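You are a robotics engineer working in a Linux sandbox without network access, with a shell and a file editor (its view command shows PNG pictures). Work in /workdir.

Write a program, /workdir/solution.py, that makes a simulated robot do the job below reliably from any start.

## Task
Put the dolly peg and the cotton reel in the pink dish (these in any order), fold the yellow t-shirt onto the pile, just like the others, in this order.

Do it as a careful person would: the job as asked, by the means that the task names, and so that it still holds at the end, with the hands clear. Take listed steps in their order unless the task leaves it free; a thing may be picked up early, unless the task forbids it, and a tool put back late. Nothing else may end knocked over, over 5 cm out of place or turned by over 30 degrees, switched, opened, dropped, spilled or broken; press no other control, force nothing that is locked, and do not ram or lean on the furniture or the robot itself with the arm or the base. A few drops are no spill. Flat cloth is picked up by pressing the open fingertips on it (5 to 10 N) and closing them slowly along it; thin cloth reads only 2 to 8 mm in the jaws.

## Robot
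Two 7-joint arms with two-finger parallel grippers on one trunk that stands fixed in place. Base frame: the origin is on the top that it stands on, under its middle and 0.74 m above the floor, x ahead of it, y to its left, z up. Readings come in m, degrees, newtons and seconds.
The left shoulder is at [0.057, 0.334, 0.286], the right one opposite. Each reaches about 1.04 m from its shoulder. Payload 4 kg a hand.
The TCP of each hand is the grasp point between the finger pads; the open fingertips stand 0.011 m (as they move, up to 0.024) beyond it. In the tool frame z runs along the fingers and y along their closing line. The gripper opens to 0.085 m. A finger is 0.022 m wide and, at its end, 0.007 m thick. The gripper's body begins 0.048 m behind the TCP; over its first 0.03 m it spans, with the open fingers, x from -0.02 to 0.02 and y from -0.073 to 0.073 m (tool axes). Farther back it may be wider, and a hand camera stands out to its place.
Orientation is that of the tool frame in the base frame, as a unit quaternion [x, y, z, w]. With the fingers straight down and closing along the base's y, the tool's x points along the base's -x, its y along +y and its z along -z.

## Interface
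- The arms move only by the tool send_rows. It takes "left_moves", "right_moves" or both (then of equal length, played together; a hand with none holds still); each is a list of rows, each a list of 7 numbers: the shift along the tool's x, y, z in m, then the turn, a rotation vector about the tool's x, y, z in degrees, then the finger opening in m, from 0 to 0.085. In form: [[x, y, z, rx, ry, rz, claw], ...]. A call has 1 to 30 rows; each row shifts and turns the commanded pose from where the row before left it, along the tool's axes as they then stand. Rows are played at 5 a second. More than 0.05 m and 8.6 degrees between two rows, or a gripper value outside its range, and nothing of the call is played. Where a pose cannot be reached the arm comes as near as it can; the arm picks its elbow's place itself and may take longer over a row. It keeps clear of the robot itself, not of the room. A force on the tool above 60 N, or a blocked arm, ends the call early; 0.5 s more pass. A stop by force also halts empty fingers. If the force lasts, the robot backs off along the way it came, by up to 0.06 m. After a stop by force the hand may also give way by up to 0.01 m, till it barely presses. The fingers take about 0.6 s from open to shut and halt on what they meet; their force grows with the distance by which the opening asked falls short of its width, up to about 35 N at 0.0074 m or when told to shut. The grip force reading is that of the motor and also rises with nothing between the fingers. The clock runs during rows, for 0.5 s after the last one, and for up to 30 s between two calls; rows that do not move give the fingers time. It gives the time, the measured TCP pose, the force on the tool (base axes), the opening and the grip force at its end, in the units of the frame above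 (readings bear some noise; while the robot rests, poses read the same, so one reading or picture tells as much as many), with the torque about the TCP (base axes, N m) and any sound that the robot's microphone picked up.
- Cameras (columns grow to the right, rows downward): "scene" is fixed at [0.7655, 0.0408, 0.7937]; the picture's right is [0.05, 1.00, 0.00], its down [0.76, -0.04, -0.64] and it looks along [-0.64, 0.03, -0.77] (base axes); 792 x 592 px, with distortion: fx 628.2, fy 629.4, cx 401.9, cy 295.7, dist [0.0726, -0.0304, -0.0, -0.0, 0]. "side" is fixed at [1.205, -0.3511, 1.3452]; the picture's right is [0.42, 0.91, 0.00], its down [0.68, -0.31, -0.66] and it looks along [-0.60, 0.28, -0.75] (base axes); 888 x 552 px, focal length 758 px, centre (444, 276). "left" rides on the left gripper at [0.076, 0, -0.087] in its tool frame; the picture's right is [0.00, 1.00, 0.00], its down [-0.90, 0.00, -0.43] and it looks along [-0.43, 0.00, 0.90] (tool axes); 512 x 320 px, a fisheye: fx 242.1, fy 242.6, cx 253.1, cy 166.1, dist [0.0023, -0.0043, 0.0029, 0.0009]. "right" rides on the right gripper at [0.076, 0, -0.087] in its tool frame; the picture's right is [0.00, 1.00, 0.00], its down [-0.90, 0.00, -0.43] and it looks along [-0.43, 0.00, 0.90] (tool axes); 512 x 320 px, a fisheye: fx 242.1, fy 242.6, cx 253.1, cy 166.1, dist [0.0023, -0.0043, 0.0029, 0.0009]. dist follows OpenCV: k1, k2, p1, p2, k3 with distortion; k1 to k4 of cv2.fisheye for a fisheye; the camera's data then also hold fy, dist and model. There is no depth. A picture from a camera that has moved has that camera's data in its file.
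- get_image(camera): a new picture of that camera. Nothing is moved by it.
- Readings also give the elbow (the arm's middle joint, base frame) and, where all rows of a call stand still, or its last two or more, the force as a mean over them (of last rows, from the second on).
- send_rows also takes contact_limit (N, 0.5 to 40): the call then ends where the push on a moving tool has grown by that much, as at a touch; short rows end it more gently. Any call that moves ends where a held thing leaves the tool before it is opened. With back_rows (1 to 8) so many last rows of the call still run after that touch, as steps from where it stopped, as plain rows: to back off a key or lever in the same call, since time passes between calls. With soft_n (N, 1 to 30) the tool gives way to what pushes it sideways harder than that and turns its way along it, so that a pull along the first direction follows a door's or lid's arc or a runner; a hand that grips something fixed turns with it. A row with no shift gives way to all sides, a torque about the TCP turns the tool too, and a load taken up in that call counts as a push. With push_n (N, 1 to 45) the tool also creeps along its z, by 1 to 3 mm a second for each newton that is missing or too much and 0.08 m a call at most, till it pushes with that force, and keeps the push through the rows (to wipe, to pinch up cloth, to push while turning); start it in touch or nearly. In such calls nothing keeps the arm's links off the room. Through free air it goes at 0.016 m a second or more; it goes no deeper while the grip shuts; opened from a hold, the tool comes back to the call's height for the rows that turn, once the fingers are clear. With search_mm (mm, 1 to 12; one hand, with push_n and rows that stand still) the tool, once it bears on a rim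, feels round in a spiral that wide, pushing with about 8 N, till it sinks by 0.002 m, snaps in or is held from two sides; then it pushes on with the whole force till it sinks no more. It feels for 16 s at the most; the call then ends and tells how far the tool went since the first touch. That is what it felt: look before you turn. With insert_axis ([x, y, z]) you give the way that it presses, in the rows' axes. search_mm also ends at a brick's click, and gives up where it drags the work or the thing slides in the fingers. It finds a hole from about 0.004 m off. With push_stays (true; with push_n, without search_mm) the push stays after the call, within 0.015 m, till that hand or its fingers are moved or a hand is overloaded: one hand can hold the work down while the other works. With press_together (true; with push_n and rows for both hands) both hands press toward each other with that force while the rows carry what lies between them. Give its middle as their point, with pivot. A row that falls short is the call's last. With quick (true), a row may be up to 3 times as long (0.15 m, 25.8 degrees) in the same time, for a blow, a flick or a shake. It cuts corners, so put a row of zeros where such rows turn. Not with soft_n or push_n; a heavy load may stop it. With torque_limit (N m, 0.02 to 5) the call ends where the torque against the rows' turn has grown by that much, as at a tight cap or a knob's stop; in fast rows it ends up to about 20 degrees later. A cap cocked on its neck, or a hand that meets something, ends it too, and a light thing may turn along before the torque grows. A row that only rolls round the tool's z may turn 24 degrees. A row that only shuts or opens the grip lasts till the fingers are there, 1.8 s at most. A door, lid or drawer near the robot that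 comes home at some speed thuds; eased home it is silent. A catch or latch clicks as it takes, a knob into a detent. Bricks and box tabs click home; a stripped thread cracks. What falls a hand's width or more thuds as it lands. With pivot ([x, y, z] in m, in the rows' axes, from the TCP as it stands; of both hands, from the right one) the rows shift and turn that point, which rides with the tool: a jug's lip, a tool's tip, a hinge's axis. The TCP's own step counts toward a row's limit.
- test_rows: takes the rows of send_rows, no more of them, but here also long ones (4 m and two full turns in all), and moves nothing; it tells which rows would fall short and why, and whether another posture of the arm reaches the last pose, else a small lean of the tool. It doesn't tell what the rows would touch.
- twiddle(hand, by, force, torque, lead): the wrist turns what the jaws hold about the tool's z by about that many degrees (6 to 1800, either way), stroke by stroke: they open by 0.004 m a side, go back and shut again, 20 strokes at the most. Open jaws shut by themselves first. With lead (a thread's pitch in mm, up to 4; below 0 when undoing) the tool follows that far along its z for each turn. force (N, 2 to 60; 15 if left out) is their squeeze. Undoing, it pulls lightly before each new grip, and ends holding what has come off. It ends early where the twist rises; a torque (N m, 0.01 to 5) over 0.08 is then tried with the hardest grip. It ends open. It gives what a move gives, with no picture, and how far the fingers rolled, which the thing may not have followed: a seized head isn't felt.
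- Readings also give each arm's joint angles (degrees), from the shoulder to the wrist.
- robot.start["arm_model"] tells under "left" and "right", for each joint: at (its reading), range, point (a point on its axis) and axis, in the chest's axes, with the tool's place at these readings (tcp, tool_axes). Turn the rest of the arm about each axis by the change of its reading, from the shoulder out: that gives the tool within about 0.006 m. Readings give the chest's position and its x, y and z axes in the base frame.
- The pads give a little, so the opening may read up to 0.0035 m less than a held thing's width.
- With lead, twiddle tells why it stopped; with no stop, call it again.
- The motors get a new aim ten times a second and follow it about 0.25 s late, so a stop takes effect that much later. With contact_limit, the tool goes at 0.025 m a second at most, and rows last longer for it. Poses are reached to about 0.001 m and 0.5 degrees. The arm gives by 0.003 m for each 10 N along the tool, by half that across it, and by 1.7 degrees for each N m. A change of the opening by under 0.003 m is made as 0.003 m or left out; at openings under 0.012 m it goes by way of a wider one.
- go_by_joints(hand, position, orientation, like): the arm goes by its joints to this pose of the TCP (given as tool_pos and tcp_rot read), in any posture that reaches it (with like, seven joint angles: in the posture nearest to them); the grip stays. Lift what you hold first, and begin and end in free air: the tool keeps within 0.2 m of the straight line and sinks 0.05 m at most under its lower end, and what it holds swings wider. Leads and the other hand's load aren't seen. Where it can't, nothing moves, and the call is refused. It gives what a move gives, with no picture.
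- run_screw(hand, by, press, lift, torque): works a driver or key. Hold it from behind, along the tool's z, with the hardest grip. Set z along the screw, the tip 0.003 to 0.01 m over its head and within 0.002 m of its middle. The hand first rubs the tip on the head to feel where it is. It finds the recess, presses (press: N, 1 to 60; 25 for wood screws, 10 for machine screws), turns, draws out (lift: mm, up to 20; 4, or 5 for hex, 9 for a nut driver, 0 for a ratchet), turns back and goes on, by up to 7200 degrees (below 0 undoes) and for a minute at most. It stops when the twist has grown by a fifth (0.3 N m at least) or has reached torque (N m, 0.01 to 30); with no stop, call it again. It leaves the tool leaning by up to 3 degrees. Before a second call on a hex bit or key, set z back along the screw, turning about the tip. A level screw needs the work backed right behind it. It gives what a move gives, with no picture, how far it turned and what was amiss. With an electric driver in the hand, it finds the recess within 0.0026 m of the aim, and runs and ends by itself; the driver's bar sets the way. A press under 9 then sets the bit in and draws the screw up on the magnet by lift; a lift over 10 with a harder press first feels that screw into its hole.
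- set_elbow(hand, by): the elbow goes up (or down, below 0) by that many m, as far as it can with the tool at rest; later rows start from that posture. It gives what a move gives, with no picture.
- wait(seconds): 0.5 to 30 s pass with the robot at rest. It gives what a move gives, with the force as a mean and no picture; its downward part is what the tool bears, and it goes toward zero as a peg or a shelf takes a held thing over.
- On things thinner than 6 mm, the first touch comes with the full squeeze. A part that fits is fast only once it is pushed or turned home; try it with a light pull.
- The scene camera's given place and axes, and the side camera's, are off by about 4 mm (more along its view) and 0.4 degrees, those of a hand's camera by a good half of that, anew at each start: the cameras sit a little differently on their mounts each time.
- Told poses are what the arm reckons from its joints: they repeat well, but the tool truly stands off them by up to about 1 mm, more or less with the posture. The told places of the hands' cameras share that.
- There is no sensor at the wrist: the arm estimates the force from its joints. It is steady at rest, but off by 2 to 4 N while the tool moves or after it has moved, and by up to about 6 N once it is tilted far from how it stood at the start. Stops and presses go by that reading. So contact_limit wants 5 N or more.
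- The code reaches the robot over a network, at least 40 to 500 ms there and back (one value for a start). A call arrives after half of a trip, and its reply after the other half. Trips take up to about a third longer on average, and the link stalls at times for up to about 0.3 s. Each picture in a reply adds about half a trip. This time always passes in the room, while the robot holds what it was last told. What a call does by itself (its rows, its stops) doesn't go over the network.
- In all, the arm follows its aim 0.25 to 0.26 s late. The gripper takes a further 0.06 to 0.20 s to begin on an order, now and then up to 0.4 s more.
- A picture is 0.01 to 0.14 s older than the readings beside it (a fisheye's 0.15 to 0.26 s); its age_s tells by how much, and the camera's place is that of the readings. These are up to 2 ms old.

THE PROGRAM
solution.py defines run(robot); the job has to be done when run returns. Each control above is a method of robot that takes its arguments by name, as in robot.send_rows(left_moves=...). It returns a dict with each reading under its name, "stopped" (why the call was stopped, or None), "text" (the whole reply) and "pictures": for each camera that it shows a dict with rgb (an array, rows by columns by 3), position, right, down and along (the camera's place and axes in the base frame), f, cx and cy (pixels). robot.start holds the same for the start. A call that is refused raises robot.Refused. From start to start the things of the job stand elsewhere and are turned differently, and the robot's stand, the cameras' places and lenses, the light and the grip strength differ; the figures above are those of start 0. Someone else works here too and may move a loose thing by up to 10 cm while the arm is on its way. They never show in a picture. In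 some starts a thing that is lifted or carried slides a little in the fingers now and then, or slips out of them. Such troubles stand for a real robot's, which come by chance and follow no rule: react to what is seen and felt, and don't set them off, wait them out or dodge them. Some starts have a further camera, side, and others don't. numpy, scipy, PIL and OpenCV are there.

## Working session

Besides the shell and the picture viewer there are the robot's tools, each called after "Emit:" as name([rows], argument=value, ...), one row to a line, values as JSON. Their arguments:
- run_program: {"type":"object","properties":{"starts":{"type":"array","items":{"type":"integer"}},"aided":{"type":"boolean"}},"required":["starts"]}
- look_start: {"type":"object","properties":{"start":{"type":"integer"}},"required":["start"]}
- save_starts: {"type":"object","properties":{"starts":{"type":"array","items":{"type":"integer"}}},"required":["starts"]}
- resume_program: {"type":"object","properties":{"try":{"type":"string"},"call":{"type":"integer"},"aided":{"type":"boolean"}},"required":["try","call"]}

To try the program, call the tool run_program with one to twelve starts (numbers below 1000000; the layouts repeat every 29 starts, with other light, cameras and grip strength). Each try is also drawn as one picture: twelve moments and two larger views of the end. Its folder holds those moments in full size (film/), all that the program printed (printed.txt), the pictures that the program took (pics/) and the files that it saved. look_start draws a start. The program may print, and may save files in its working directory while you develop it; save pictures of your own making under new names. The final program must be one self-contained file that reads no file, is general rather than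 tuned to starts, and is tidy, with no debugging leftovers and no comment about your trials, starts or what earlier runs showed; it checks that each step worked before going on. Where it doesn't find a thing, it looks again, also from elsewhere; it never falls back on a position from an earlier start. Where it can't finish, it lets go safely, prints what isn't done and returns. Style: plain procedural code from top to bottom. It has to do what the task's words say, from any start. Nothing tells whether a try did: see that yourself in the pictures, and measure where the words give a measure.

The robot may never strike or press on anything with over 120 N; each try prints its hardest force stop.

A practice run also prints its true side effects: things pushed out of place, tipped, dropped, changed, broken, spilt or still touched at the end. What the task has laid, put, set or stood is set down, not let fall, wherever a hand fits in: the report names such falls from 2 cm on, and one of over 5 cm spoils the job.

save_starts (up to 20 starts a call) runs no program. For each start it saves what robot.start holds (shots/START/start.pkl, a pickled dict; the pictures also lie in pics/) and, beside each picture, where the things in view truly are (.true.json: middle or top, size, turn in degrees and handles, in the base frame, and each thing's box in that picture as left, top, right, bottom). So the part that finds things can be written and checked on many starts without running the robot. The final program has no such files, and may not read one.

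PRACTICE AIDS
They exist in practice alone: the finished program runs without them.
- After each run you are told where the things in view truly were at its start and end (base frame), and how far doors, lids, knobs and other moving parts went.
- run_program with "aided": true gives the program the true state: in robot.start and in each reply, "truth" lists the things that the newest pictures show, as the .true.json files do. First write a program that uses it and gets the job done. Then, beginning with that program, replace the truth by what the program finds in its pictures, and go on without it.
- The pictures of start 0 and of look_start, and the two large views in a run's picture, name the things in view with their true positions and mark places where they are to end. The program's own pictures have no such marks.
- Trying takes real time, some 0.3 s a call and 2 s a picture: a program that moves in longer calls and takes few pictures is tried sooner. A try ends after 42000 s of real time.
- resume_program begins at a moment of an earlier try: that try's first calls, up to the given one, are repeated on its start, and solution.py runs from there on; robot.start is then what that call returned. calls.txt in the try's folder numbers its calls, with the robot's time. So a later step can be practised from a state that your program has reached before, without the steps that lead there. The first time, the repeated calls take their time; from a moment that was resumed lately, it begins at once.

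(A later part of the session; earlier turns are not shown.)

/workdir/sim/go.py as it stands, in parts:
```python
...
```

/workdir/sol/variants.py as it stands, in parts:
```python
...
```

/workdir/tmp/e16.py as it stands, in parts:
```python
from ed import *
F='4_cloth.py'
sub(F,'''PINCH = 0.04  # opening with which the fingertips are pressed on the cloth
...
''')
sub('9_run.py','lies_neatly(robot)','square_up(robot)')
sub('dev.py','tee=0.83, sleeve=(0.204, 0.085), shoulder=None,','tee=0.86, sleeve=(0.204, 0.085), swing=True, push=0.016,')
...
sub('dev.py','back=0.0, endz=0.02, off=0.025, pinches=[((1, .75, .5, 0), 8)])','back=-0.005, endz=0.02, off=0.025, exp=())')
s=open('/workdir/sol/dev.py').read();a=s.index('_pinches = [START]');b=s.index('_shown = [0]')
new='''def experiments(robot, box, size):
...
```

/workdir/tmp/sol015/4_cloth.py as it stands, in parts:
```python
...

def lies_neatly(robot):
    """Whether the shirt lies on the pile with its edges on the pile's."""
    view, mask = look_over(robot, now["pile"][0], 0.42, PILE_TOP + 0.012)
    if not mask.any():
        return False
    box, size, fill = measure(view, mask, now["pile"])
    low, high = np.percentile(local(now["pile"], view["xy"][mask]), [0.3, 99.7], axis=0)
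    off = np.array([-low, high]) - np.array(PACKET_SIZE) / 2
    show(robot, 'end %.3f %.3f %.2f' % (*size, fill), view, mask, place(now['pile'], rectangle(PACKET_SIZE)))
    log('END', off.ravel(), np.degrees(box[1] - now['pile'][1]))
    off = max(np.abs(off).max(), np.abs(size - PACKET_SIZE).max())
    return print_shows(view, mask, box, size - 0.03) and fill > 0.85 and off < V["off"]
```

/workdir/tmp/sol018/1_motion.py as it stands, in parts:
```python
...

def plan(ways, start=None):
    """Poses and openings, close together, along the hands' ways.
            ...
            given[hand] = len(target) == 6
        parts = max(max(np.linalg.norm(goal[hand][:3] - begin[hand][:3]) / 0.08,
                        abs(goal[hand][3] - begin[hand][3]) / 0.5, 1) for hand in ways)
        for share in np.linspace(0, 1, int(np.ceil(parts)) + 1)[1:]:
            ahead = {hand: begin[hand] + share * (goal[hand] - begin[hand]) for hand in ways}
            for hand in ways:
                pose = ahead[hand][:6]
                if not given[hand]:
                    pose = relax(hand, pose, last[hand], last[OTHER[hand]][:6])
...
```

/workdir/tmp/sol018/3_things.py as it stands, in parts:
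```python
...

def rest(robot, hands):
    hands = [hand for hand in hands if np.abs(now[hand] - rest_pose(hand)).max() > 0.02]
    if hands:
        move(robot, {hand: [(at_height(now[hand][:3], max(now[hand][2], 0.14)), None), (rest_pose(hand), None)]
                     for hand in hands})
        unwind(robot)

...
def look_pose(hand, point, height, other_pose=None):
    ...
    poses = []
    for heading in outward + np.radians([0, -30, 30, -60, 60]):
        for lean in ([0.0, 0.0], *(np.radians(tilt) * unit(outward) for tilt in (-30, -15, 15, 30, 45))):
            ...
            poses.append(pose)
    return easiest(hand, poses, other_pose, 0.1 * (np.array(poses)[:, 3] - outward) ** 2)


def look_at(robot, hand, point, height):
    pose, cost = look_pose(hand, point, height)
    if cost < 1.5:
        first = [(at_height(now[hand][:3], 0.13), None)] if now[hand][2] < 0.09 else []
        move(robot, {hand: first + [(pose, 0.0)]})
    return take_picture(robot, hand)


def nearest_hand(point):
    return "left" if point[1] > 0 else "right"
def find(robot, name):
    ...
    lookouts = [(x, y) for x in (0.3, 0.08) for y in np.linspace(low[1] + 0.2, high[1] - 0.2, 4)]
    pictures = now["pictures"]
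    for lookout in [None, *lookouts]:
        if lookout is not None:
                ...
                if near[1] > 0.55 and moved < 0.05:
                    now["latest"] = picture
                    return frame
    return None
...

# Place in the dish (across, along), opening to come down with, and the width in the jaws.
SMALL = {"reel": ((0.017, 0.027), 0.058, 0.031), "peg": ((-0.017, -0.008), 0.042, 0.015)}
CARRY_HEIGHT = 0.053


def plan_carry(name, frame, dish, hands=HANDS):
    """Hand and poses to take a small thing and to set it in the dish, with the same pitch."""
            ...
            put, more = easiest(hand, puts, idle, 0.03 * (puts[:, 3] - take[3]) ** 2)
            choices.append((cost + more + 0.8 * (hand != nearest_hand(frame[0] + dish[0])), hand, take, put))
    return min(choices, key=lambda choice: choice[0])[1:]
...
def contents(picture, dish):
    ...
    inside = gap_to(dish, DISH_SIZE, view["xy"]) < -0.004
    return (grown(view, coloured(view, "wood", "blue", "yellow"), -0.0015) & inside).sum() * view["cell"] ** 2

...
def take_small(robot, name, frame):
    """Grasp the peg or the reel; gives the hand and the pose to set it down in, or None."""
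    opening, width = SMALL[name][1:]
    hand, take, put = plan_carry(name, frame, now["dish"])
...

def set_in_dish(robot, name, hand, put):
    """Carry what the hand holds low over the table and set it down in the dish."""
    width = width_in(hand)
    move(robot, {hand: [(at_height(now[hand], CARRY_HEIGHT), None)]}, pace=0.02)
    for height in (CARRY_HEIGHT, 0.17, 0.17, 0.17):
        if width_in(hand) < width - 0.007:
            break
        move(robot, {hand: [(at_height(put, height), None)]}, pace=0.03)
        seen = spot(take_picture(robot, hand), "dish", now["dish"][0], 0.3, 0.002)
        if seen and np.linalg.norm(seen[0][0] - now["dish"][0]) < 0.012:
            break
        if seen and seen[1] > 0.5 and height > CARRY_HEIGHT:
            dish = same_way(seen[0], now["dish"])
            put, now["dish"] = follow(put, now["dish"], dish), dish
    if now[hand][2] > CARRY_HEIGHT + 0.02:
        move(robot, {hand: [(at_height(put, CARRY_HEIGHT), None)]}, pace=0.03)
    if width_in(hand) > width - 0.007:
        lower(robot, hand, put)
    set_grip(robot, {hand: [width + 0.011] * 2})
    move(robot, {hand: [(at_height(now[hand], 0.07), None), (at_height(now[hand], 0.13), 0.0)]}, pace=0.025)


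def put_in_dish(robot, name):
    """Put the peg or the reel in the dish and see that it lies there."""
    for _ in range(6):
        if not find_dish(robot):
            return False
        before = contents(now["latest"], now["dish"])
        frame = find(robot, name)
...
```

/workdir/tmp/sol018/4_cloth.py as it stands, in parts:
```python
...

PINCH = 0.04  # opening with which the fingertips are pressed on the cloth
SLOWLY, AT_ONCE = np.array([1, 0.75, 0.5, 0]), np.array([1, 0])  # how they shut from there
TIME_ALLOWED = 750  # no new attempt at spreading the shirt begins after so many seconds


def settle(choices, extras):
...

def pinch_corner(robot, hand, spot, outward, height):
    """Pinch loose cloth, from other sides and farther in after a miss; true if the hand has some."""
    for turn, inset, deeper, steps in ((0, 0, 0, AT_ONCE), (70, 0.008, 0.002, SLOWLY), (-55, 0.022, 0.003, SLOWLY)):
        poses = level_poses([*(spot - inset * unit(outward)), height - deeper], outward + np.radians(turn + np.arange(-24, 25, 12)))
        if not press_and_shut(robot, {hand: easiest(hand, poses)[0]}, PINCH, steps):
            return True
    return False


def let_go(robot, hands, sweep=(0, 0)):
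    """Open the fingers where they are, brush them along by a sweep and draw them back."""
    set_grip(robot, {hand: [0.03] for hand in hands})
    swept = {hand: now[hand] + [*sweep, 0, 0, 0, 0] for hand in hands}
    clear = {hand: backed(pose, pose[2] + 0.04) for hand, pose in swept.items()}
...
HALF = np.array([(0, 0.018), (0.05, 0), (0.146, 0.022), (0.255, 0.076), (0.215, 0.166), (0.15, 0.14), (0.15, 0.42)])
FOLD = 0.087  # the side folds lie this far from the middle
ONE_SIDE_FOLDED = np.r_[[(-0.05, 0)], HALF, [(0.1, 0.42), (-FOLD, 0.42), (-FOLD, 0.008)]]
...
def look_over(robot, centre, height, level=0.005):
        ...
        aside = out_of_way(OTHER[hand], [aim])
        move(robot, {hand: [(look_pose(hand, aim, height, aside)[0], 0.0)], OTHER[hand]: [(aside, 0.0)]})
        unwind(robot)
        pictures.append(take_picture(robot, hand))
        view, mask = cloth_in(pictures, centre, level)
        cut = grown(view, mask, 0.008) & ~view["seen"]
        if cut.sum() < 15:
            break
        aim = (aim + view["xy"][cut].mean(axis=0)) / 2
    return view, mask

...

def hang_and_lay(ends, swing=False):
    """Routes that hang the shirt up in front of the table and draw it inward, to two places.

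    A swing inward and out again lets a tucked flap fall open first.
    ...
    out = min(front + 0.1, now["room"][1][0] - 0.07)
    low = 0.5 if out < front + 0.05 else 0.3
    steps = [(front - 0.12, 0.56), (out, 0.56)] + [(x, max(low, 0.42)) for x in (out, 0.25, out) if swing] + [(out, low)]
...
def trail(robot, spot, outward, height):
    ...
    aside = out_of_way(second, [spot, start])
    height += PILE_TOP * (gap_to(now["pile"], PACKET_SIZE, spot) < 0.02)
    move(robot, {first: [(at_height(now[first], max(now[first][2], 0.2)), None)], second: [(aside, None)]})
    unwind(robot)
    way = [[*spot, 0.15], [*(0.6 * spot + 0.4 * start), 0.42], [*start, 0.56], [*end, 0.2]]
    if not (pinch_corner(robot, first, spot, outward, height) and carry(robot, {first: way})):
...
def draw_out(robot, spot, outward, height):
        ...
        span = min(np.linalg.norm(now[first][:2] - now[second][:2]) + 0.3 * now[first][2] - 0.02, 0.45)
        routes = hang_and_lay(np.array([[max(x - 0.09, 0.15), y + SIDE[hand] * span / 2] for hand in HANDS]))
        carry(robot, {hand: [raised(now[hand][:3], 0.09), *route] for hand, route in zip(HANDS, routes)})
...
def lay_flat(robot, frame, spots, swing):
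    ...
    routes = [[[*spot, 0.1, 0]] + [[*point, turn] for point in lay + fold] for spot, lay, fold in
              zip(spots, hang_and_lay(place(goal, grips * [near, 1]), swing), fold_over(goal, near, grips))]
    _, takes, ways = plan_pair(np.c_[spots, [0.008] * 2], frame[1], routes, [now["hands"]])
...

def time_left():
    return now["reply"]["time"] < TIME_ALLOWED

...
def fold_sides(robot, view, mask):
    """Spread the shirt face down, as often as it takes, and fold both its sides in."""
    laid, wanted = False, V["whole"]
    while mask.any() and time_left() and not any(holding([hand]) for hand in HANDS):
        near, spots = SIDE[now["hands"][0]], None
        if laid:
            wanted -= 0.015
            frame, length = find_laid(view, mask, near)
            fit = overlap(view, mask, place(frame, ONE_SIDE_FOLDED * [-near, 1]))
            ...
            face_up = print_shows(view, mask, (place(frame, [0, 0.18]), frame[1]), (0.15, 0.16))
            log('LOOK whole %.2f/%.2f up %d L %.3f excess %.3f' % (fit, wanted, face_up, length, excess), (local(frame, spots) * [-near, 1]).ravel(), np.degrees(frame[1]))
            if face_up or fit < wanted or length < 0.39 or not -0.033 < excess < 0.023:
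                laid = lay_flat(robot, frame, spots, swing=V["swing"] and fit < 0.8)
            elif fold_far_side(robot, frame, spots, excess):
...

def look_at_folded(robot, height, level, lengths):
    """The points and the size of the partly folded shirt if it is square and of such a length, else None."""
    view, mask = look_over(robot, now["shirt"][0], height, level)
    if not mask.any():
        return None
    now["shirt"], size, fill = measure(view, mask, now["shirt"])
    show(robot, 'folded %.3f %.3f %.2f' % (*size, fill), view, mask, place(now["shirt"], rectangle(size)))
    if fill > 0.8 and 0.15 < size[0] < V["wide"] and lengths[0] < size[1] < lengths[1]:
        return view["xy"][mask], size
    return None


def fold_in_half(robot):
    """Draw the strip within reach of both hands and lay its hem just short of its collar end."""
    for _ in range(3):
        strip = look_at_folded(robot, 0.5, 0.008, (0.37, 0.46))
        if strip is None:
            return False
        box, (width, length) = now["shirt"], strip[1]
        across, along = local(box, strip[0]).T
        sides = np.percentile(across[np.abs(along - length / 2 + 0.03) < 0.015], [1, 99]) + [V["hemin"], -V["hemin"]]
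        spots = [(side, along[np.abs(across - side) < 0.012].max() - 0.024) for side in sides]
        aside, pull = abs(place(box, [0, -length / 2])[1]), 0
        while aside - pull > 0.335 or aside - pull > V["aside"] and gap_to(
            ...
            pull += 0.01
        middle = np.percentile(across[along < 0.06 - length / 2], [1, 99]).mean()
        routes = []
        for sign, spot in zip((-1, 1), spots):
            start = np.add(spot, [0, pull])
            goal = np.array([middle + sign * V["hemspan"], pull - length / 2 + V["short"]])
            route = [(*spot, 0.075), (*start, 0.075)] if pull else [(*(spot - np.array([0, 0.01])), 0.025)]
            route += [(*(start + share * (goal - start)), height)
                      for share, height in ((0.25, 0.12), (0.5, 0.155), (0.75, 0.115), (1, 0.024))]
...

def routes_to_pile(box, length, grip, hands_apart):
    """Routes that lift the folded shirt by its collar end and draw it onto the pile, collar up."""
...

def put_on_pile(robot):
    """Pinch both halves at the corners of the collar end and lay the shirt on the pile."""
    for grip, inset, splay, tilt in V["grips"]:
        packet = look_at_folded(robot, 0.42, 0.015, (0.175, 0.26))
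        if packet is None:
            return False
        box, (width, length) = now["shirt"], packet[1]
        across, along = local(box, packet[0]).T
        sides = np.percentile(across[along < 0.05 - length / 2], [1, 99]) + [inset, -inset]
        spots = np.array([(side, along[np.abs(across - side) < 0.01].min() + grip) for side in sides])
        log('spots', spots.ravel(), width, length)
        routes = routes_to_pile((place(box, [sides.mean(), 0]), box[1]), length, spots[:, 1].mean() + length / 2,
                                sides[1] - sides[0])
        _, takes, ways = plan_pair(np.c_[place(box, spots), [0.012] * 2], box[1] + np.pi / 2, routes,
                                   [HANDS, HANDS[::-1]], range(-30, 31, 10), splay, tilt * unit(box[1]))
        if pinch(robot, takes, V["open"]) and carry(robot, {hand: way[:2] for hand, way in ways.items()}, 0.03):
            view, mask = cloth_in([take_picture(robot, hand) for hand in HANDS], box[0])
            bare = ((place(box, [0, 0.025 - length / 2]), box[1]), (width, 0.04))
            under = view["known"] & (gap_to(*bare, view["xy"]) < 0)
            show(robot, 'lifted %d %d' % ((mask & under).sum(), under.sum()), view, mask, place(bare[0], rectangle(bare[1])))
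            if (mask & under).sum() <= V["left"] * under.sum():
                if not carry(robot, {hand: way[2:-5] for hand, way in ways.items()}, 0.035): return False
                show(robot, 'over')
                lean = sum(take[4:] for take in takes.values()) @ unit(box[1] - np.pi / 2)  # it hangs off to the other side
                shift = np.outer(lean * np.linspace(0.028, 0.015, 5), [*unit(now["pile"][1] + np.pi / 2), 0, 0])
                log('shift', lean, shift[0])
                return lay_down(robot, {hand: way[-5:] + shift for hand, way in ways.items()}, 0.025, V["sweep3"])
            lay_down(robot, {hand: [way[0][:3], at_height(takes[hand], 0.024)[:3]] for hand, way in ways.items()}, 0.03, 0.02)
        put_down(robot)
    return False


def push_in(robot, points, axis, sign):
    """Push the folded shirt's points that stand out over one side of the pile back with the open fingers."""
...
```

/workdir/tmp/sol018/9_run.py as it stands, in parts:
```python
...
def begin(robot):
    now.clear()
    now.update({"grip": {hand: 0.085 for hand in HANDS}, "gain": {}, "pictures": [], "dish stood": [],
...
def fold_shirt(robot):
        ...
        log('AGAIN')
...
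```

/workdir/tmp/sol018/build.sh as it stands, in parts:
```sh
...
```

```bash
cd /workdir && cat tmp/kin.py; cat sim/two.sh; cat sim/go4.py; wc -l sim/mock.py sim/go.py sim/go2.py
```

```text
from ld import *
from piles import *
import time
globals().update({k:G[k] for k in 'place unit strain HANDS OTHER SIDE rest_pose plan'.split()})
V=G['V'];V.update(eval(os.environ.get('V','{}')))
what=sys.argv[1].split(',');ns=[int(a) for a in sys.argv[2].split(',')] if len(sys.argv)>2 else sorted(PILES)
pp=G['plan_pair'];out=[]
def spy(*a,**k):
    t=time.time();b=pp(*a,**k);tr=plan({h:[(p,None) for p in w] for h,w in b[2].items()},b[1])
    c=np.array([[strain(h,tr[h][k,:6],tr[OTHER[h]][k,:6])[0] for h in HANDS] for k in range(len(tr['left']))]);k=c.max(1).argmax()
    d=lambda p:'%4.0f|%3.0f %3.0f'%tuple(np.degrees(p[3:6]))
    out.append('%.1f L%.1f R%.1f @%d/%d take l(%s) r(%s) end l(%s) r(%s) %.1fs'%(b[0],*c.max(0),k,len(c),d(b[1]['left']),d(b[1]['right']),d(tr['left'][-1]),d(tr['right'][-1]),time.time()-t))
    if os.environ.get('D'):
        for k in range(len(c)): print(k,c[k].round(1),tr['left'][k,:3],d(tr['left'][k]),tr['right'][k,:3],d(tr['right'][k]))
    raise StopIteration
G['plan_pair']=spy
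def grid(w,l): return np.mgrid[-w/2:w/2:.002,-l/2:l/2:.002].reshape(2,-1).T
for n in ns:
    x,y,a=PILES[n];now['table'],now['room']=table(n);now['pile']=(np.array([x,y]),np.radians(a));G['choose_work_place']();now['grip']={h:0 for h in HANDS}
    for h in HANDS: now[h]=rest_pose(h)
    if os.environ.get('REV'): now['hands']=now['hands'][::-1]
    near=SIDE[now['hands'][0]];wx,wy=now['work'];fr=(np.array([wx,wy+near*.21]),-near*np.pi/2);sx=min(now['table'][1][0]-.17,.33)
    for w in what:
      try:
        if w=='lay': G['lay_flat'](None,fr,place(fr,np.array([(.228,.09),(.137,.407)])*[-near,1]),True)
        if w=='diag':
            f2=(np.array([wx+.17,wy+near*.14]),fr[1]-near*.87);G['lay_flat'](None,f2,place(f2,np.array([(.228,.09),(.125,.38)])*[-near,1]),True)
        if w=='tee':
            f2=(np.array([max(wx-.09,.15),wy]),0);G['lay_flat'](None,f2,place(f2,np.array([(.2,.02),(.14,.305)])*[-near*(-1 if os.environ.get('IN') else 1),1]),True)
        if w=='far': G['fold_far_side'](None,fr,place(fr,np.array([(.228,.09),(.137,.407)])*[-near,1]),0)
        if w=='half':
            now['shirt']=(np.array([sx,wy]),fr[1]);G['look_at_folded']=lambda *a:(place(now['shirt'],grid(.18,.415)),np.array([.18,.415]));G['fold_in_half'](None)
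        if w=='put':
            c=abs(wy+near*.21);pull=max(c-.335,min(max(c-V['aside'],0),.22+abs(abs(wy)-.36)*0 if abs(wy)>.2 else 1));now['shirt']=(np.array([sx,wy+near*(.1-pull)]),fr[1]);G['look_at_folded']=lambda *a:(place(now['shirt'],grid(.18,.215)),np.array([.18,.215]));G['put_on_pile'](None)
      except StopIteration: print(n,(x,y,a),now['work'],w,out[-1])

if 'push' in what:
  def mv(*a,**k): raise StopIteration
  G['move']=mv;L=[];G['log']=lambda *a:L.append(a)
  for n in ns:
    x,y,a=PILES[n];now['table'],now['room']=table(n);now['pile']=(np.array([x,y]),np.radians(a));now['dish']=(np.array([9,9.]),0)
    for h in HANDS: now[h]=rest_pose(h)
    r=[]
    for axis in (0,1):
      for sign in (-1,1):
        try: G['push_in'](None,grid(.184,.2)+np.eye(2)[axis]*sign*.03,axis,sign)
        except StopIteration: pass
        r.append('%s %4.1f lean %2.0f'%(L[-1][3][0],L[-1][-1],np.degrees(np.linalg.norm(L[-1][4][4:]))))
    print(n,(x,y,a),' | '.join(r))
cd /workdir/sim; prog=$1; shift
for n in "$@"; do timeout 560 python $prog $n > ../tmp/m$n.txt 2>&1 & done; wait
for n in "$@"; do echo "== $n"; uniq ../tmp/m$n.txt | cut -c1-200 | tail -6; grep -E "^LOOK|^AGAIN|^SHOW|^STEP|^pair|STRAIN|^grips|^transfer|^END|Error|line " ../tmp/mock/x_start$n/log.txt | sed -e "s/{'centre.*//" | cut -c1-200; done
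import sys,os
from mock import *
from mont import mont
n=int(sys.argv[1])
d=f'/workdir/tmp/mock/x_start{n}';os.makedirs(d,exist_ok=True);os.chdir(d);os.system('rm -f *')
G={};exec(compile(open('/workdir/solution.py').read(),'/workdir/solution.py','exec'),G);now=G['now']
G['V'].update(eval(os.environ.get('V','{}')))
C=float(os.environ.get('C',.024))
m=Mock(n,c=C,mut=float(os.environ.get('MU',.6)));t=time.time()
for k in('dolly peg','cotton reel','pink dish'): m.L.pop(k,None)
def roll(s,z,at,r):
    "fold the part s>at over, about radius r (for z=0)"
    a=np.clip((s-at)/r,0,np.pi);rest=np.maximum(s-at-np.pi*r,0);R=r-z
    return np.where(s>at,at+R*np.sin(a)-rest,s),np.where(s>at,r-R*np.cos(a),z)
def _run(robot):
    G['begin'](robot);now['table']=(np.array(m.L['table'][::2]),np.array(m.L['table'][1::2]));now['room']=(now['table'][0]-.02,now['table'][1]+[.25,.03])
    P=m.L['folded teal t-shirt'];now['pile']=(np.array(P['centre'][:2]),np.radians(P['yaw']-90));G['choose_work_place']();now['dish']=(np.array([9,9.]),0)
    for h in HANDS: G['stand_up'](robot,h,G['rest_pose'](h))
    sg=G['SIDE'][now['hands'][0]];x,y=now['work'];U=m.cl.U
    u,v=U[:,0].copy(),U[:,1].copy();z=0*u
    u,z=roll(u,z,.083,.004);u,z=roll(-u,z,.08,.0075);v,z=roll(v,z,.195,.019)
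    fr=(np.array([x+.04,y+sg*.21]),-sg*np.pi/2);m.cl.X[:,:2]=G['place'](fr,np.c_[u,v]);m.cl.X[:,2]=z+.002;m.cl.V[:]=0;m.cl.advance(300)
    now['shirt']=(G['place'](fr,[0,.11]),fr[1])
    side=[];run=m.run
    def spy(T,goal):
        run(T,goal)
        if any(m.g.values()) and T<.3:
            a=now['pile'][1];side.append(np.vstack([draw(m.cl,260,np.r_[now['pile'][0],.14],(np.sin(a),-np.cos(a),.15),600),draw(m.cl,260,np.r_[now['pile'][0],.14],(np.cos(a),np.sin(a),.3),600)]))
    m.run=spy
    try: print('put',G['put_on_pile'](robot),G['square_up'](robot))
    except ZeroDivisionError as e: print('EXC',e)
    a=now['pile'][1];side.append(np.vstack([draw(m.cl,260,np.r_[now['pile'][0],.14],(np.sin(a),-np.cos(a),.15),600),draw(m.cl,260,np.r_[now['pile'][0],.05],(0.01,0,1),600)]))
    mont(side[-28::3],'side.png',5,260) if 0 else cv2.imwrite('side.png',np.hstack(side[:-1][-18::3]+side[-1:]))
G['_run']=_run;G['run'](m);print('sim %.0f real %.0f calls %d'%(m.t,time.time()-t,m.calls))
if m.film: mont(m.film[-48:],'film.png',4,400)
  160 sim/mock.py
    8 sim/go.py
   19 sim/go2.py
  187 total
```

```bash
cd /workdir/tmp && cat xf.py | head -60; cat piles.py | head -20; cat ../sim/go.py ../sim/go2.py
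```

```text
from ld import *
import re,ast
rot=G['rotation'];unit=G['unit']
for r in sys.argv[1:]:
    d='/workdir/runs/'+r;L=open(d+'/log.txt').read().split('\n');print('==',r)
    take=None;on=False;n=0
    for i,l in enumerate(L):
        m=re.match(r'(\d+) t=',l)
        if m: n=int(m[1])
        if l.startswith('spots'): on=True;print(l);k=i
        if on and l.startswith('pair'):
            v=[np.array(x.split(),float) for x in re.findall(r'\[([^\]]*)\]',l)];h=re.findall(r'left|right',l);take={h[0]:v[0],h[1]:v[2]};last={h[0]:v[1],h[1]:v[3]}
            c0=take['left'][:2]-take['right'][:2];c0/=np.linalg.norm(c0)
            print('  take lean cross',{h:round(float(take[h][4:]@c0),2) for h in take})
        if l.startswith('SHOW folded'): T0=ast.literal_eval(l[l.index('{'):])
        if on and l.startswith('SHOW') and l.split()[1] in('lifted','over','down','end'):
            t=l.split()[1];T=ast.literal_eval(l[l.index('{'):])
            if t!='end':
                P={h:np.array(p) for h,p in json.load(open(d+'/state_%03d.json'%n))['poses'].items()}
            c=P['left'][:2]-P['right'][:2];span=np.linalg.norm(c);c/=span;mid=(P['left'][:3]+P['right'][:3])/2;a=np.array([c[1],-c[0]])
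            if t=='lifted': m0=(take['left'][:2]+take['right'][:2])/2;print('  before: centre %.3f neck %.3f'%((np.array(T0['centre'][:2])-m0)@c0,(np.array(T0['neck'][:2])-m0)@c0))
            hinge={h:(rot(P[h])*rot(take[h]).inv()).apply([0,0,-1])[0] for h in P}
            print(f'  {t:6s} span {span:.3f} centre cross %.3f along %.3f z %.3f| neck %.3f %.3f %.3f| lean cross'%((np.array(T['centre'][:2])-mid[:2])@c,(np.array(T['centre'][:2])-mid[:2])@a,T['centre'][2]-mid[2],(np.array(T['neck'][:2])-mid[:2])@c,(np.array(T['neck'][:2])-mid[:2])@a,T['neck'][2]-mid[2]),{h:round(float(P[h][4:]@c),2) for h in P},'along',{h:round(float(P[h][4:]@a),2) for h in P},'hinge',{h:round(float(hinge[h][:2]@c),2) for h in P})
        if l.startswith('END'): print(l);on=False
PILES={0:(.269,.537,-1.5),1:(.16,.601,-15),2:(.297,.005,31.5),3:(.143,.541,-31.5),4:(.238,-.032,16.5),5:(.303,.518,-15),6:(.263,.54,6),7:(.321,.403,-6),8:(.21,.071,-16.5),9:(.272,.403,18),10:(.218,-.049,178.5),11:(.233,.042,195),12:(.267,.606,4.5),13:(.311,.273,-15),22:(.322,.61,-7.5),26:(.243,.52,21),
14:(.2,.54,-18),15:(.23,.11,22),16:(.24,-.02,13),17:(.2,.55,10),20:(.29,.47,12),23:(.2,.54,-33),24:(.23,.48,2),27:(.28,.6,-27)}
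def table(n):
    import numpy as np
    lo={1:-.4,2:-.945,3:-.495,4:-.945,7:-.546,8:-.85,9:-.546,10:-.546,13:-.642,26:-.498,15:-.85,16:-.945,25:-.945}.get(n,-.446)
    f=.442 if n in(3,26) else .622 if n in(10,11) else .49
    T=(np.array([f-.71,lo]),np.array([f,lo+1.39]));return T,(T[0]-.02,T[1]+[.02 if f>.6 else .25,.03])
import sys,os
from mock import *
from mont import mont
n=int(sys.argv[1]);seed=int(sys.argv[2]) if len(sys.argv)>2 else 0
d=f'/workdir/tmp/mock/x_start{n}';os.makedirs(d,exist_ok=True);os.chdir(d);os.system('rm -f *')
G={};exec(compile(open('/workdir/solution.py').read(),'/workdir/solution.py','exec'),G)
m=Mock(n,seed=seed);t=time.time();G['run'](m);print('sim %.0f real %.0f calls %d'%(m.t,time.time()-t,m.calls))
if m.film: mont(m.film[-48:],'film.png',8,250)
import sys,os
from mock import *
from mont import mont
n=int(sys.argv[1])
d=f'/workdir/tmp/mock/x_start{n}';os.makedirs(d,exist_ok=True);os.chdir(d);os.system('rm -f *')
G={};exec(compile(open('/workdir/solution.py').read(),'/workdir/solution.py','exec'),G);now=G['now']
m=Mock(n,c=float(os.environ.get('C',.024)));t=time.time()
for k in('dolly peg','cotton reel','pink dish'): m.L.pop(k,None)
def _run(robot):
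    G['begin'](robot);G['survey'](robot);p=G['find_pile'](robot);now['pile']=(p[0],np.pi*(n%29 in(10,11))+G['wrap'](p[1],np.pi));G['choose_work_place']()
    sg=G['SIDE'][now['hands'][0]];x,y=now['work'];m.flat(np.array([x,y+sg*.21]),-sg*90,int(os.environ.get('UP',1)));U=m.cl.U
    X=m.cl.X;k=X[:,0]<x-.09;X[k,0]=2*(x-.09)-X[k,0];X[k,2]=.012;m.cl.advance(300)
    now['pictures']=[G['take_picture'](robot,h) for h in HANDS]
    ok=G['fold_sides'](robot,*G['look_over'](robot,now['work']+[.06,0],.52));print('sides',ok)
    ok=ok and G['fold_in_half'](robot);print('half',ok)
    ok=ok and G['put_on_pile'](robot);print('put',ok)
    print('neat',ok and G['square_up'](robot))
G['_run']=_run;G['run'](m);print('sim %.0f real %.0f calls %d'%(m.t,time.time()-t,m.calls))
if m.film: mont(m.film[-48:],'film.png',8,250)
```

```bash
cd /workdir/tmp && cat > e19.py <<'EOF'
from ed import *
# ---- motion
sub('1_motion.py', '''def plan(ways, start=None):''', '''def part_way(hand, begin, goal, share):
    """A pose part of the way to another; a wide swing goes round the front of the arm's base."""
    pose = begin + share * (goal - begin)
    spokes = np.array([begin[:2], goal[:2]]) - SHOULDER[hand][:2]
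    angles = bearing(spokes.T)
    if abs(angles[1] - angles[0]) > 1.7:
        radius = max(np.interp(share, (0, 1), np.linalg.norm(spokes, axis=1)), 0.28 * np.sin(np.pi * share))
        pose[:2] = SHOULDER[hand][:2] + radius * unit(np.interp(share, (0, 1), angles))
    return pose


def plan(ways, start=None):''')
sub('1_motion.py', '''        parts = max(max(np.linalg.norm(goal[hand][:3] - begin[hand][:3]) / 0.08,
                        abs(goal[hand][3] - begin[hand][3]) / 0.5, 1) for hand in ways)
''', '''        middle = {hand: part_way(hand, begin[hand], goal[hand], 0.5) for hand in ways}
        parts = max(max(np.linalg.norm(middle[hand][:3] - begin[hand][:3]) / 0.04,
                        abs(goal[hand][3] - begin[hand][3]) / 0.5, 1) for hand in ways)
''')
sub('1_motion.py', '''            ahead = {hand: begin[hand] + share * (goal[hand] - begin[hand]) for hand in ways}
            for hand in ways:
                pose = ahead[hand][:6]
''', '''            for hand in ways:
                pose = part_way(hand, begin[hand], goal[hand], share)[:6]
''')
subdef('1_motion.py', 'unwind', '''
def travel(robot, goals):
    """Take free hands up and over to poses with their fingers shut; by the joints where rows leave an arm awry."""
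    ways = {hand: [(at_height(now[hand][:3], max(now[hand][2], 0.13)), None), (goal, 0.0)] for hand, goal in goals.items()}
    move(robot, ways)
    for hand, goal in goals.items():
        angles = now["reply"][hand + "_joint angles"]
        awry = abs(angles[2]) > 25 or abs(angles[4]) > 90 or angles[5] < 0
        if now[hand][2] > 0.12 and goal[2] > 0.17 and (awry or np.linalg.norm(now[hand][:3] - goal[:3]) > 0.03):
            stand_up(robot, hand, goal)
''')
# ---- things
subdef('3_things.py', 'rest', '''
def rest(robot, hands):
    goals = {hand: rest_pose(hand) for hand in hands if np.abs(now[hand] - rest_pose(hand)).max() > 0.02}
    if goals:
        travel(robot, goals)
''')
sub('3_things.py', 'outward + np.radians([0, -30, 30, -60, 60]):', 'outward + np.radians(np.arange(-90, 91, 15)):')
sub('3_things.py', '0.1 * (np.array(poses)[:, 3] - outward) ** 2)', '0.1 * np.array(poses)[:, 3] ** 2)')
subdef('3_things.py', 'look_at', '''
def look_at(robot, hand, point, height):
    """A picture from that high over a point; from higher up, or from where the hand is, if it can't get there."""
    for pose, cost in (look_pose(hand, point, height + more) for more in (0, 0.08, 0.16)):
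        if cost < 1.5:
            travel(robot, {hand: pose})
            break
    return take_picture(robot, hand)
''')
sub('3_things.py', '''    pictures = now["pictures"]
    for lookout in [None, *lookouts]:''', '''    if name in now["last seen"]:
        last = now["last seen"][name]
        lookouts = sorted([last, *lookouts], key=lambda point: np.linalg.norm(point - last))
    pictures = now["pictures"]
    for lookout in [None, *lookouts]:''')
sub('3_things.py', '''                    now["latest"] = picture
''', '''                    now["latest"], now["last seen"][name] = picture, frame[0]
''')
sub('9_run.py', '"dish stood": [],', '"last seen": {}, "dish stood": [],')
sub('3_things.py', '''def plan_carry(name, frame, dish, hands=HANDS):''', '''def level_way(hand, begin, goal):
    """Poses from one to another that keep its pitch, and so keep what is held level."""
    poses = np.array([part_way(hand, begin, goal, share) for share in np.linspace(0, 1, 13)[1:]])
    poses[:, 4:] = (goal[4:] @ unit(goal[3])) * unit(poses[:, 3]).T
    return poses


def plan_carry(name, frame, dish, hands=HANDS):''')
sub('3_things.py', '''            choices.append((cost + more + 0.8 * (hand != nearest_hand(frame[0] + dish[0])), hand, take, put))''',
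'''            more += 0.5 * strain(hand, level_way(hand, *(at_height(end, CARRY_HEIGHT) for end in (take, put))), idle).max()
            choices.append((cost + more + 0.8 * (hand != nearest_hand(frame[0] + dish[0])), hand, take, put))''')
subdef('3_things.py', 'set_in_dish', '''
def set_in_dish(robot, name, hand, put):
    """Carry what the hand holds low over the table and set it down in the dish."""
    width, over = width_in(hand), SMALL[name][3]
    move(robot, {hand: [(at_height(now[hand], CARRY_HEIGHT), None)]}, pace=0.02)
    for height in (over, 0.17, 0.17, 0.17):
        if width_in(hand) < width - 0.007:
            break
        way = level_way(hand, now[hand], at_height(put, height))
        if height == over:
            way[:, 2] = np.interp(gap_to(now["dish"], DISH_SIZE, way[:, :2]), (0.05, 0.08), (over, CARRY_HEIGHT))
        move(robot, {hand: [(pose, None) for pose in way]}, pace=0.03)
        seen = spot(take_picture(robot, hand), "dish", now["dish"][0], 0.3, 0.002)
        if seen and np.linalg.norm(seen[0][0] - now["dish"][0]) < 0.012:
            break
        if seen and seen[1] > 0.5 and height > over:
            dish = same_way(seen[0], now["dish"])
            put, now["dish"] = follow(put, now["dish"], dish), dish
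    for side in (put, np.r_[2 * now["dish"][0] - put[:2], put[2:]]):  # the other side, if something lies in the way
        if width_in(hand) < width - 0.007:
            break
        if np.linalg.norm(now[hand][:3] - at_height(side, over)[:3]) > 0.01:
            move(robot, {hand: [(at_height(now[hand], over), None), (at_height(side, over), None)]}, pace=0.03)
        if lower(robot, hand, side) or now[hand][2] < 0.022:
            break
    set_grip(robot, {hand: [width + 0.011] * 2})
    move(robot, {hand: [(at_height(now[hand], 0.06), None), (at_height(now[hand], 0.13), width + 0.025)]}, pace=0.025)
''')
sub('3_things.py', '''# Place in the dish (across, along), opening to come down with, and the width in the jaws.
SMALL = {"reel": ((0.017, 0.027), 0.058, 0.031), "peg": ((-0.017, -0.008), 0.042, 0.015)}
CARRY_HEIGHT = 0.053''', '''CARRY_HEIGHT = 0.053
# Place in the dish (across, along), opening to come down with, width in the jaws, and height over the dish.
SMALL = {"reel": ((0.017, 0.027), 0.058, 0.031, CARRY_HEIGHT), "peg": ((-0.017, -0.008), 0.042, 0.015, 0.064)}''')
sub('3_things.py', 'opening, width = SMALL[name][1:]', 'opening, width = SMALL[name][1:3]')
sub('3_things.py', '''    return (grown(view, coloured(view, "wood", "blue", "yellow"), -0.0015) & inside)''', '''    log('contents', (grown(view, coloured(view, "wood", "blue", "yellow"), -0.0015) & inside).sum() * view["cell"] ** 2)
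    return (grown(view, coloured(view, "wood", "blue", "yellow"), -0.0015) & inside)''')
# ---- cloth
sub('4_cloth.py', 'TIME_ALLOWED = 750 ', 'TIME_ALLOWED = 950 ')
subdef('4_cloth.py', 'pinch_corner', '''
def pinch_corner(robot, hand, spot, outward, height):
    """Pinch loose cloth, from other sides, deeper and farther in after a miss; true if the hand has some."""
    lowest = 0.006
    if gap_to(now["pile"], PACKET_SIZE, spot) < 0:
        height, lowest = PILE_TOP + 0.009, PILE_TOP + lowest
    for turn, inset, deeper, steps in ((0, 0, 0, AT_ONCE), (70, 0.008, 0.005, SLOWLY), (-55, 0.022, 0.009, SLOWLY)):
        point = [*(spot - inset * unit(outward)), max(height - deeper, lowest)]
        poses = level_poses(point, outward + np.radians(turn + np.arange(-24, 25, 12)))
        if not press_and_shut(robot, {hand: easiest(hand, poses)[0]}, PINCH, steps):
            return True
    return False
''')
sub('4_cloth.py', 'FOLD = 0.087 ', 'FOLD = 0.09 ')
sub('4_cloth.py', '''        move(robot, {hand: [(look_pose(hand, aim, height, aside)[0], 0.0)], OTHER[hand]: [(aside, 0.0)]})
        unwind(robot)
''', '''        travel(robot, {hand: look_pose(hand, aim, height, aside)[0], OTHER[hand]: aside})
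''')
sub('4_cloth.py', '''        cut = grown(view, mask, 0.008) & ~view["seen"]
        if cut.sum() < 15:
            break
        aim = (aim + view["xy"][cut].mean(axis=0)) / 2
''', '''        cuts = blobs(view, grown(view, mask, 0.008) & ~view["seen"], 0.00006)
        if not cuts:
            break
        aim = (aim + view["xy"][cuts[0]].mean(axis=0)) / 2
''')
sub('4_cloth.py', '''def hang_and_lay(ends, swing=False):
    """Routes that hang the shirt up in front of the table and draw it inward, to two places.
''', '''def hang_and_lay(ends, length, swing=False):
    """Routes that hang the shirt up, that long, in front of the table and draw it inward, to two places.
''')
sub('4_cloth.py', 'low = 0.5 if out < front + 0.05 else 0.3', 'low = length + 0.04 if out < front + 0.05 else 0.3')
sub('4_cloth.py', '''    height += PILE_TOP * (gap_to(now["pile"], PACKET_SIZE, spot) < 0.02)
    move(robot, {first: [(at_height(now[first], max(now[first][2], 0.2)), None)], second: [(aside, None)]})
    unwind(robot)
''', '''    travel(robot, {first: at_height(now[first], max(now[first][2], 0.2)), second: aside})
''')
sub('4_cloth.py', 'y + SIDE[hand] * span / 2] for hand in HANDS]))', 'y + SIDE[hand] * span / 2] for hand in HANDS]), 0.32)')
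sub('4_cloth.py', 'hang_and_lay(place(goal, grips * [near, 1]), swing)', 'hang_and_lay(place(goal, grips * [near, 1]), 0.46, swing)')
sub('4_cloth.py', '''    laid, wanted = False, V["whole"]
''', '''    laid, ease = False, 0
''')
sub('4_cloth.py', '''            wanted -= 0.015
''', '')
sub('4_cloth.py', '''% (fit, wanted, face_up, length, excess)''', '''% (fit, V["whole"] - ease, face_up, length, excess)''')
sub('4_cloth.py', '''            if face_up or fit < wanted or length < 0.39 or not -0.033 < excess < 0.023:
''', '''            if face_up or fit < V["whole"] - ease or length < 0.39 or abs(excess + 0.002) > 0.016 + 0.2 * ease:
                ease = min(ease + 0.01, 0.05)
''')
subdef('4_cloth.py', 'look_at_folded', '''
def look_at_folded(robot, height, level, lengths):
    """The points and the size of the partly folded shirt if it is square and of such a length, else None."""
    view, mask = look_over(robot, now["shirt"][0], height, level)
    if not mask.any():
        return None
    now["shirt"], size, fill = measure(view, mask, now["shirt"])
    show(robot, 'folded %.3f %.3f %.2f' % (*size, fill), view, mask, place(now["shirt"], rectangle(size)))
    square = fill > V["fill"] and 0.15 < size[0] < V["wide"] or not time_left(AFRESH)
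    return (view["xy"][mask], size) if square and lengths[0] < size[1] < lengths[1] else None


def midline(points, box, length):
    """The frame of a strip, set along the middle between its edges."""
    across, along = local(box, points).T
    marks = np.linspace(-0.4, 0.4, 17) * length
    cuts = [across[np.abs(along - mark) < 0.004] for mark in marks]
    slope, offset = np.polyfit(marks, [(cut.min(initial=0) + cut.max(initial=0)) / 2 for cut in cuts], 1)
    return place(box, [offset, 0]), box[1] - slope
''')
sub('4_cloth.py', '''def time_left():
    return now["reply"]["time"] < TIME_ALLOWED''', '''def time_left(needed=0):
    return now["reply"]["time"] + needed < TIME_ALLOWED''')
sub('4_cloth.py', '''begins after so many seconds
''', '''begins after so many seconds
AFRESH = 300  # about how long it takes to spread a folded shirt out again
''')
sub('4_cloth.py', '''        box, (width, length) = now["shirt"], strip[1]
        across, along = local(box, strip[0]).T
''', '''        length = strip[1][1]
        box = midline(strip[0], now["shirt"], length)
        log('midline', local(now["shirt"], box[0]), np.degrees(box[1] - now["shirt"][1]))
        across, along = local(box, strip[0]).T
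''')
sub('4_cloth.py', '''        spots = [(side, along[np.abs(across - side) < 0.012].max() - 0.024) for side in sides]
''', '''        spots = np.array([(side, along[np.abs(across - side) < 0.012].max() - 0.024) for side in sides])
''')
sub('4_cloth.py', '''        middle = np.percentile(across[along < 0.06 - length / 2], [1, 99]).mean()
        routes = []
        for sign, spot in zip((-1, 1), spots):
            start = np.add(spot, [0, pull])
            goal = np.array([middle + sign * V["hemspan"], pull - length / 2 + V["short"]])
            route = [(*spot, 0.075), (*start, 0.075)] if pull else [(*(spot - np.array([0, 0.01])), 0.025)]
''', '''        crease = (spots[:, 1].mean() - length / 2 + V["short"]) / 2
        log('hem spots', spots.ravel(), 'pull', pull)
        routes = []
        for spot in spots:
            start = spot + [0, pull]
            goal = np.array([np.clip(spot[0], -V["hemspan"], V["hemspan"]), pull + 2 * crease - spot[1]])
            route = [(*spot, 0.075), (*start, 0.075)] if pull else [(*(spot - [0, 0.01]), 0.025)]
''')
subdef('4_cloth.py', 'routes_to_pile', '''
def routes_to_pile(box, length, spots):
    """Routes that lift the folded shirt by two spots at its collar end and draw it onto the pile, collar up."""
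    pile, grip = now["pile"], spots[:, 1].mean()
    hang = length / 2 - grip - WIDE_PINCH / 2
    turn, top = wrap(pile[1] + np.pi - box[1]), PILE_TOP + hang + 0.07
    # A step: the place between the hands, its height, their turn, and how far the shirt has tipped over.
    steps = [(place(box, [0, grip + along]), height, 0, tip) for along, height, tip in ((0.03, 0.05, 15), (0.075, 0.085, 35))]
    begin, first, last = place(box, [0, length / 2 - 0.02]), PACKET_SIZE[1] / 2 + 0.03, length / 2 - hang + V["back"]
    steps += [(begin + share * (place(pile, [0, first]) - begin), top, turn * min(1.5 * share, 1), 90)
              for share in np.linspace(0, 1, 7)]
    steps += [(place(pile, [0, first + share * (last - first)]), PILE_TOP + V["endz"] + rise * (hang - 0.025), turn, tip)
              for share, rise, tip in ((0, 1, 90), (0.37, 0.85, 115), (0.68, 0.55, 140), (0.9, 0.17, 165), (1, 0, 180))]
    return np.array([[[*place((point, box[1] + by), [across, deeper * np.cos(np.radians(tip))]),
                       height - deeper * np.sin(np.radians(tip)), by] for point, height, by, tip in steps]
                     for across, deeper in spots - [0, grip]])


def as_they_hang(spots, takes):
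    """Where the pinched spots seem to lie on the hanging shirt, which swings aside as the hands lean."""
    downs = [(rotation(now[hand]) * rotation(take).inv()).apply([0, 0, -1])[0] for hand, take in takes.items()]
    swing = np.mean(downs, axis=0)[:2] @ unit(now["pile"][1] + np.pi / 2)
    log('shift', swing)
    return spots + swing * np.c_[[-0.012] * 2, 0.23 * spots[:, 0]]
''')
subdef('4_cloth.py', 'put_on_pile', '''
def put_on_pile(robot):
    """Pinch both halves at the corners of the collar end and lay the shirt on the pile."""
    for grip, inset, splay, tilt in V["grips"]:
        packet = look_at_folded(robot, 0.42, 0.015, (0.175, 0.26))
        if packet is None:
            return False
        box, (width, length) = now["shirt"], packet[1]
        across, along = local(box, packet[0]).T
        sides = np.percentile(across[along < 0.05 - length / 2], [1, 99]) + [inset, -inset]
        spots = np.array([(side, along[np.abs(across - side) < 0.01].min() + grip) for side in sides])
        log('spots', spots.ravel(), width, length)
        _, takes, ways = plan_pair(np.c_[place(box, spots), [0.012] * 2], box[1] + np.pi / 2, routes_to_pile(box, length, spots),
                                   [HANDS, HANDS[::-1]], range(-30, 31, 10), splay, tilt * unit(box[1]))
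        if pinch(robot, takes, WIDE_PINCH) and carry(robot, {hand: way[:2] for hand, way in ways.items()}, 0.03):
            view, mask = cloth_in([take_picture(robot, hand) for hand in HANDS], box[0])
            bare = ((place(box, [0, 0.025 - length / 2]), box[1]), (width, 0.04))
            under = view["known"] & (gap_to(*bare, view["xy"]) < 0)
            show(robot, 'lifted %d %d' % ((mask & under).sum(), under.sum()), view, mask, place(bare[0], rectangle(bare[1])))
            if (mask & under).sum() <= V["left"] * under.sum():
                if not carry(robot, {hand: way[2:-5] for hand, way in ways.items()}, 0.035):
                    return False
                show(robot, 'over')
                for way, route in zip(ways.values(), routes_to_pile(box, length, as_they_hang(spots, takes))):
                    way[:, :3] = route[:, :3]
                return lay_down(robot, {hand: way[-5:] for hand, way in ways.items()}, 0.025, V["sweep3"])
            lay_down(robot, {hand: [way[0][:3], at_height(takes[hand], 0.024)[:3]] for hand, way in ways.items()}, 0.03, 0.02)
        put_down(robot)
    return False
''')
s=open('/workdir/sol/4_cloth.py').read()
s=s[:s.index('def push_in(')]+'''def lies_neatly(robot):
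    """Whether the shirt lies on the pile with its print up, square, and edge on edge with the others."""
    view, mask = look_over(robot, now["pile"][0], 0.42, PILE_TOP + 0.012)
    if not mask.any():
        return False
    ends = np.percentile(local(now["pile"], view["xy"][mask]), [0.3, 99.7], axis=0)
    over = ends * [[-1], [1]] - np.array(PACKET_SIZE) / 2
    box, size, fill = measure(view, mask, now["pile"])
    show(robot, 'end %.3f %.3f %.2f' % (*size, fill), view, mask, place(now['pile'], rectangle(PACKET_SIZE)))
    log('END', over.ravel(), np.degrees(box[1] - now['pile'][1]))
    off = max(np.abs(over).max(), np.abs(size - PACKET_SIZE).max())
    return print_shows(view, mask, box, size - 0.03) and fill > 0.85 and off < V["off"]
'''
s=s.replace('''PINCH = 0.04  # opening with which the fingertips are pressed on the cloth''','''PINCH, WIDE_PINCH = 0.04, 0.062  # openings with which the fingertips are pressed on the cloth''')
open('/workdir/sol/4_cloth.py','w').write(s)
sub('9_run.py', '''            if put_on_pile(robot) and square_up(robot):
                return True
''', '''            if put_on_pile(robot):
                neat = lies_neatly(robot)
                log('NEAT', neat)
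                if neat or not time_left(AFRESH):
                    return neat
''')
s=open('/workdir/sol/dev.py').read()
a=s.index('def experiments(');b=s.index('_shown = [0]')
s=s[:a]+s[b:]
a=s.index('import os as _os');b=s.index('_shown = [0]')
s=s[:a]+'''import os as _os
try: START = int(_os.getcwd().split('start')[-1])
except ValueError: START = 0
V = dict(aside=0.15, notch=0.02, tee=0.85, sleeve=(0.204, 0.085), swing=True, hem=(0.115, 0.41), far=(0.211, 0.118), whole=0.89, wide=0.208, fill=0.84, sweep1=0.025, sweep2=0.05, sweep3=0.05, hemin=0.017, hemspan=0.072, short=0.065, grips=((0.027, 0.02, 27, 0.18), (0.022, 0.017, 35, 0.22), (0.024, 0.02, 10, 0.12)), left=0.15, back=-0.01, endz=0.02, off=0.025, limit=40000)
if _os.path.exists('/workdir/sol/variants.py'): exec(open('/workdir/sol/variants.py').read())
'''+s[b:]
open('/workdir/sol/dev.py','w').write(s)
open('/workdir/sol/variants.py','w').write('V.update(limit=17000)\n')
EOF
python e19.py && cd .. && sh sol/build.sh && grep -n "unwind\|V\[\"open\"\]\|square_up" sol/*.py; sed -i 's/square_up/lies_neatly/' sim/go2.py sim/go4.py
```

```text
(no output)
```

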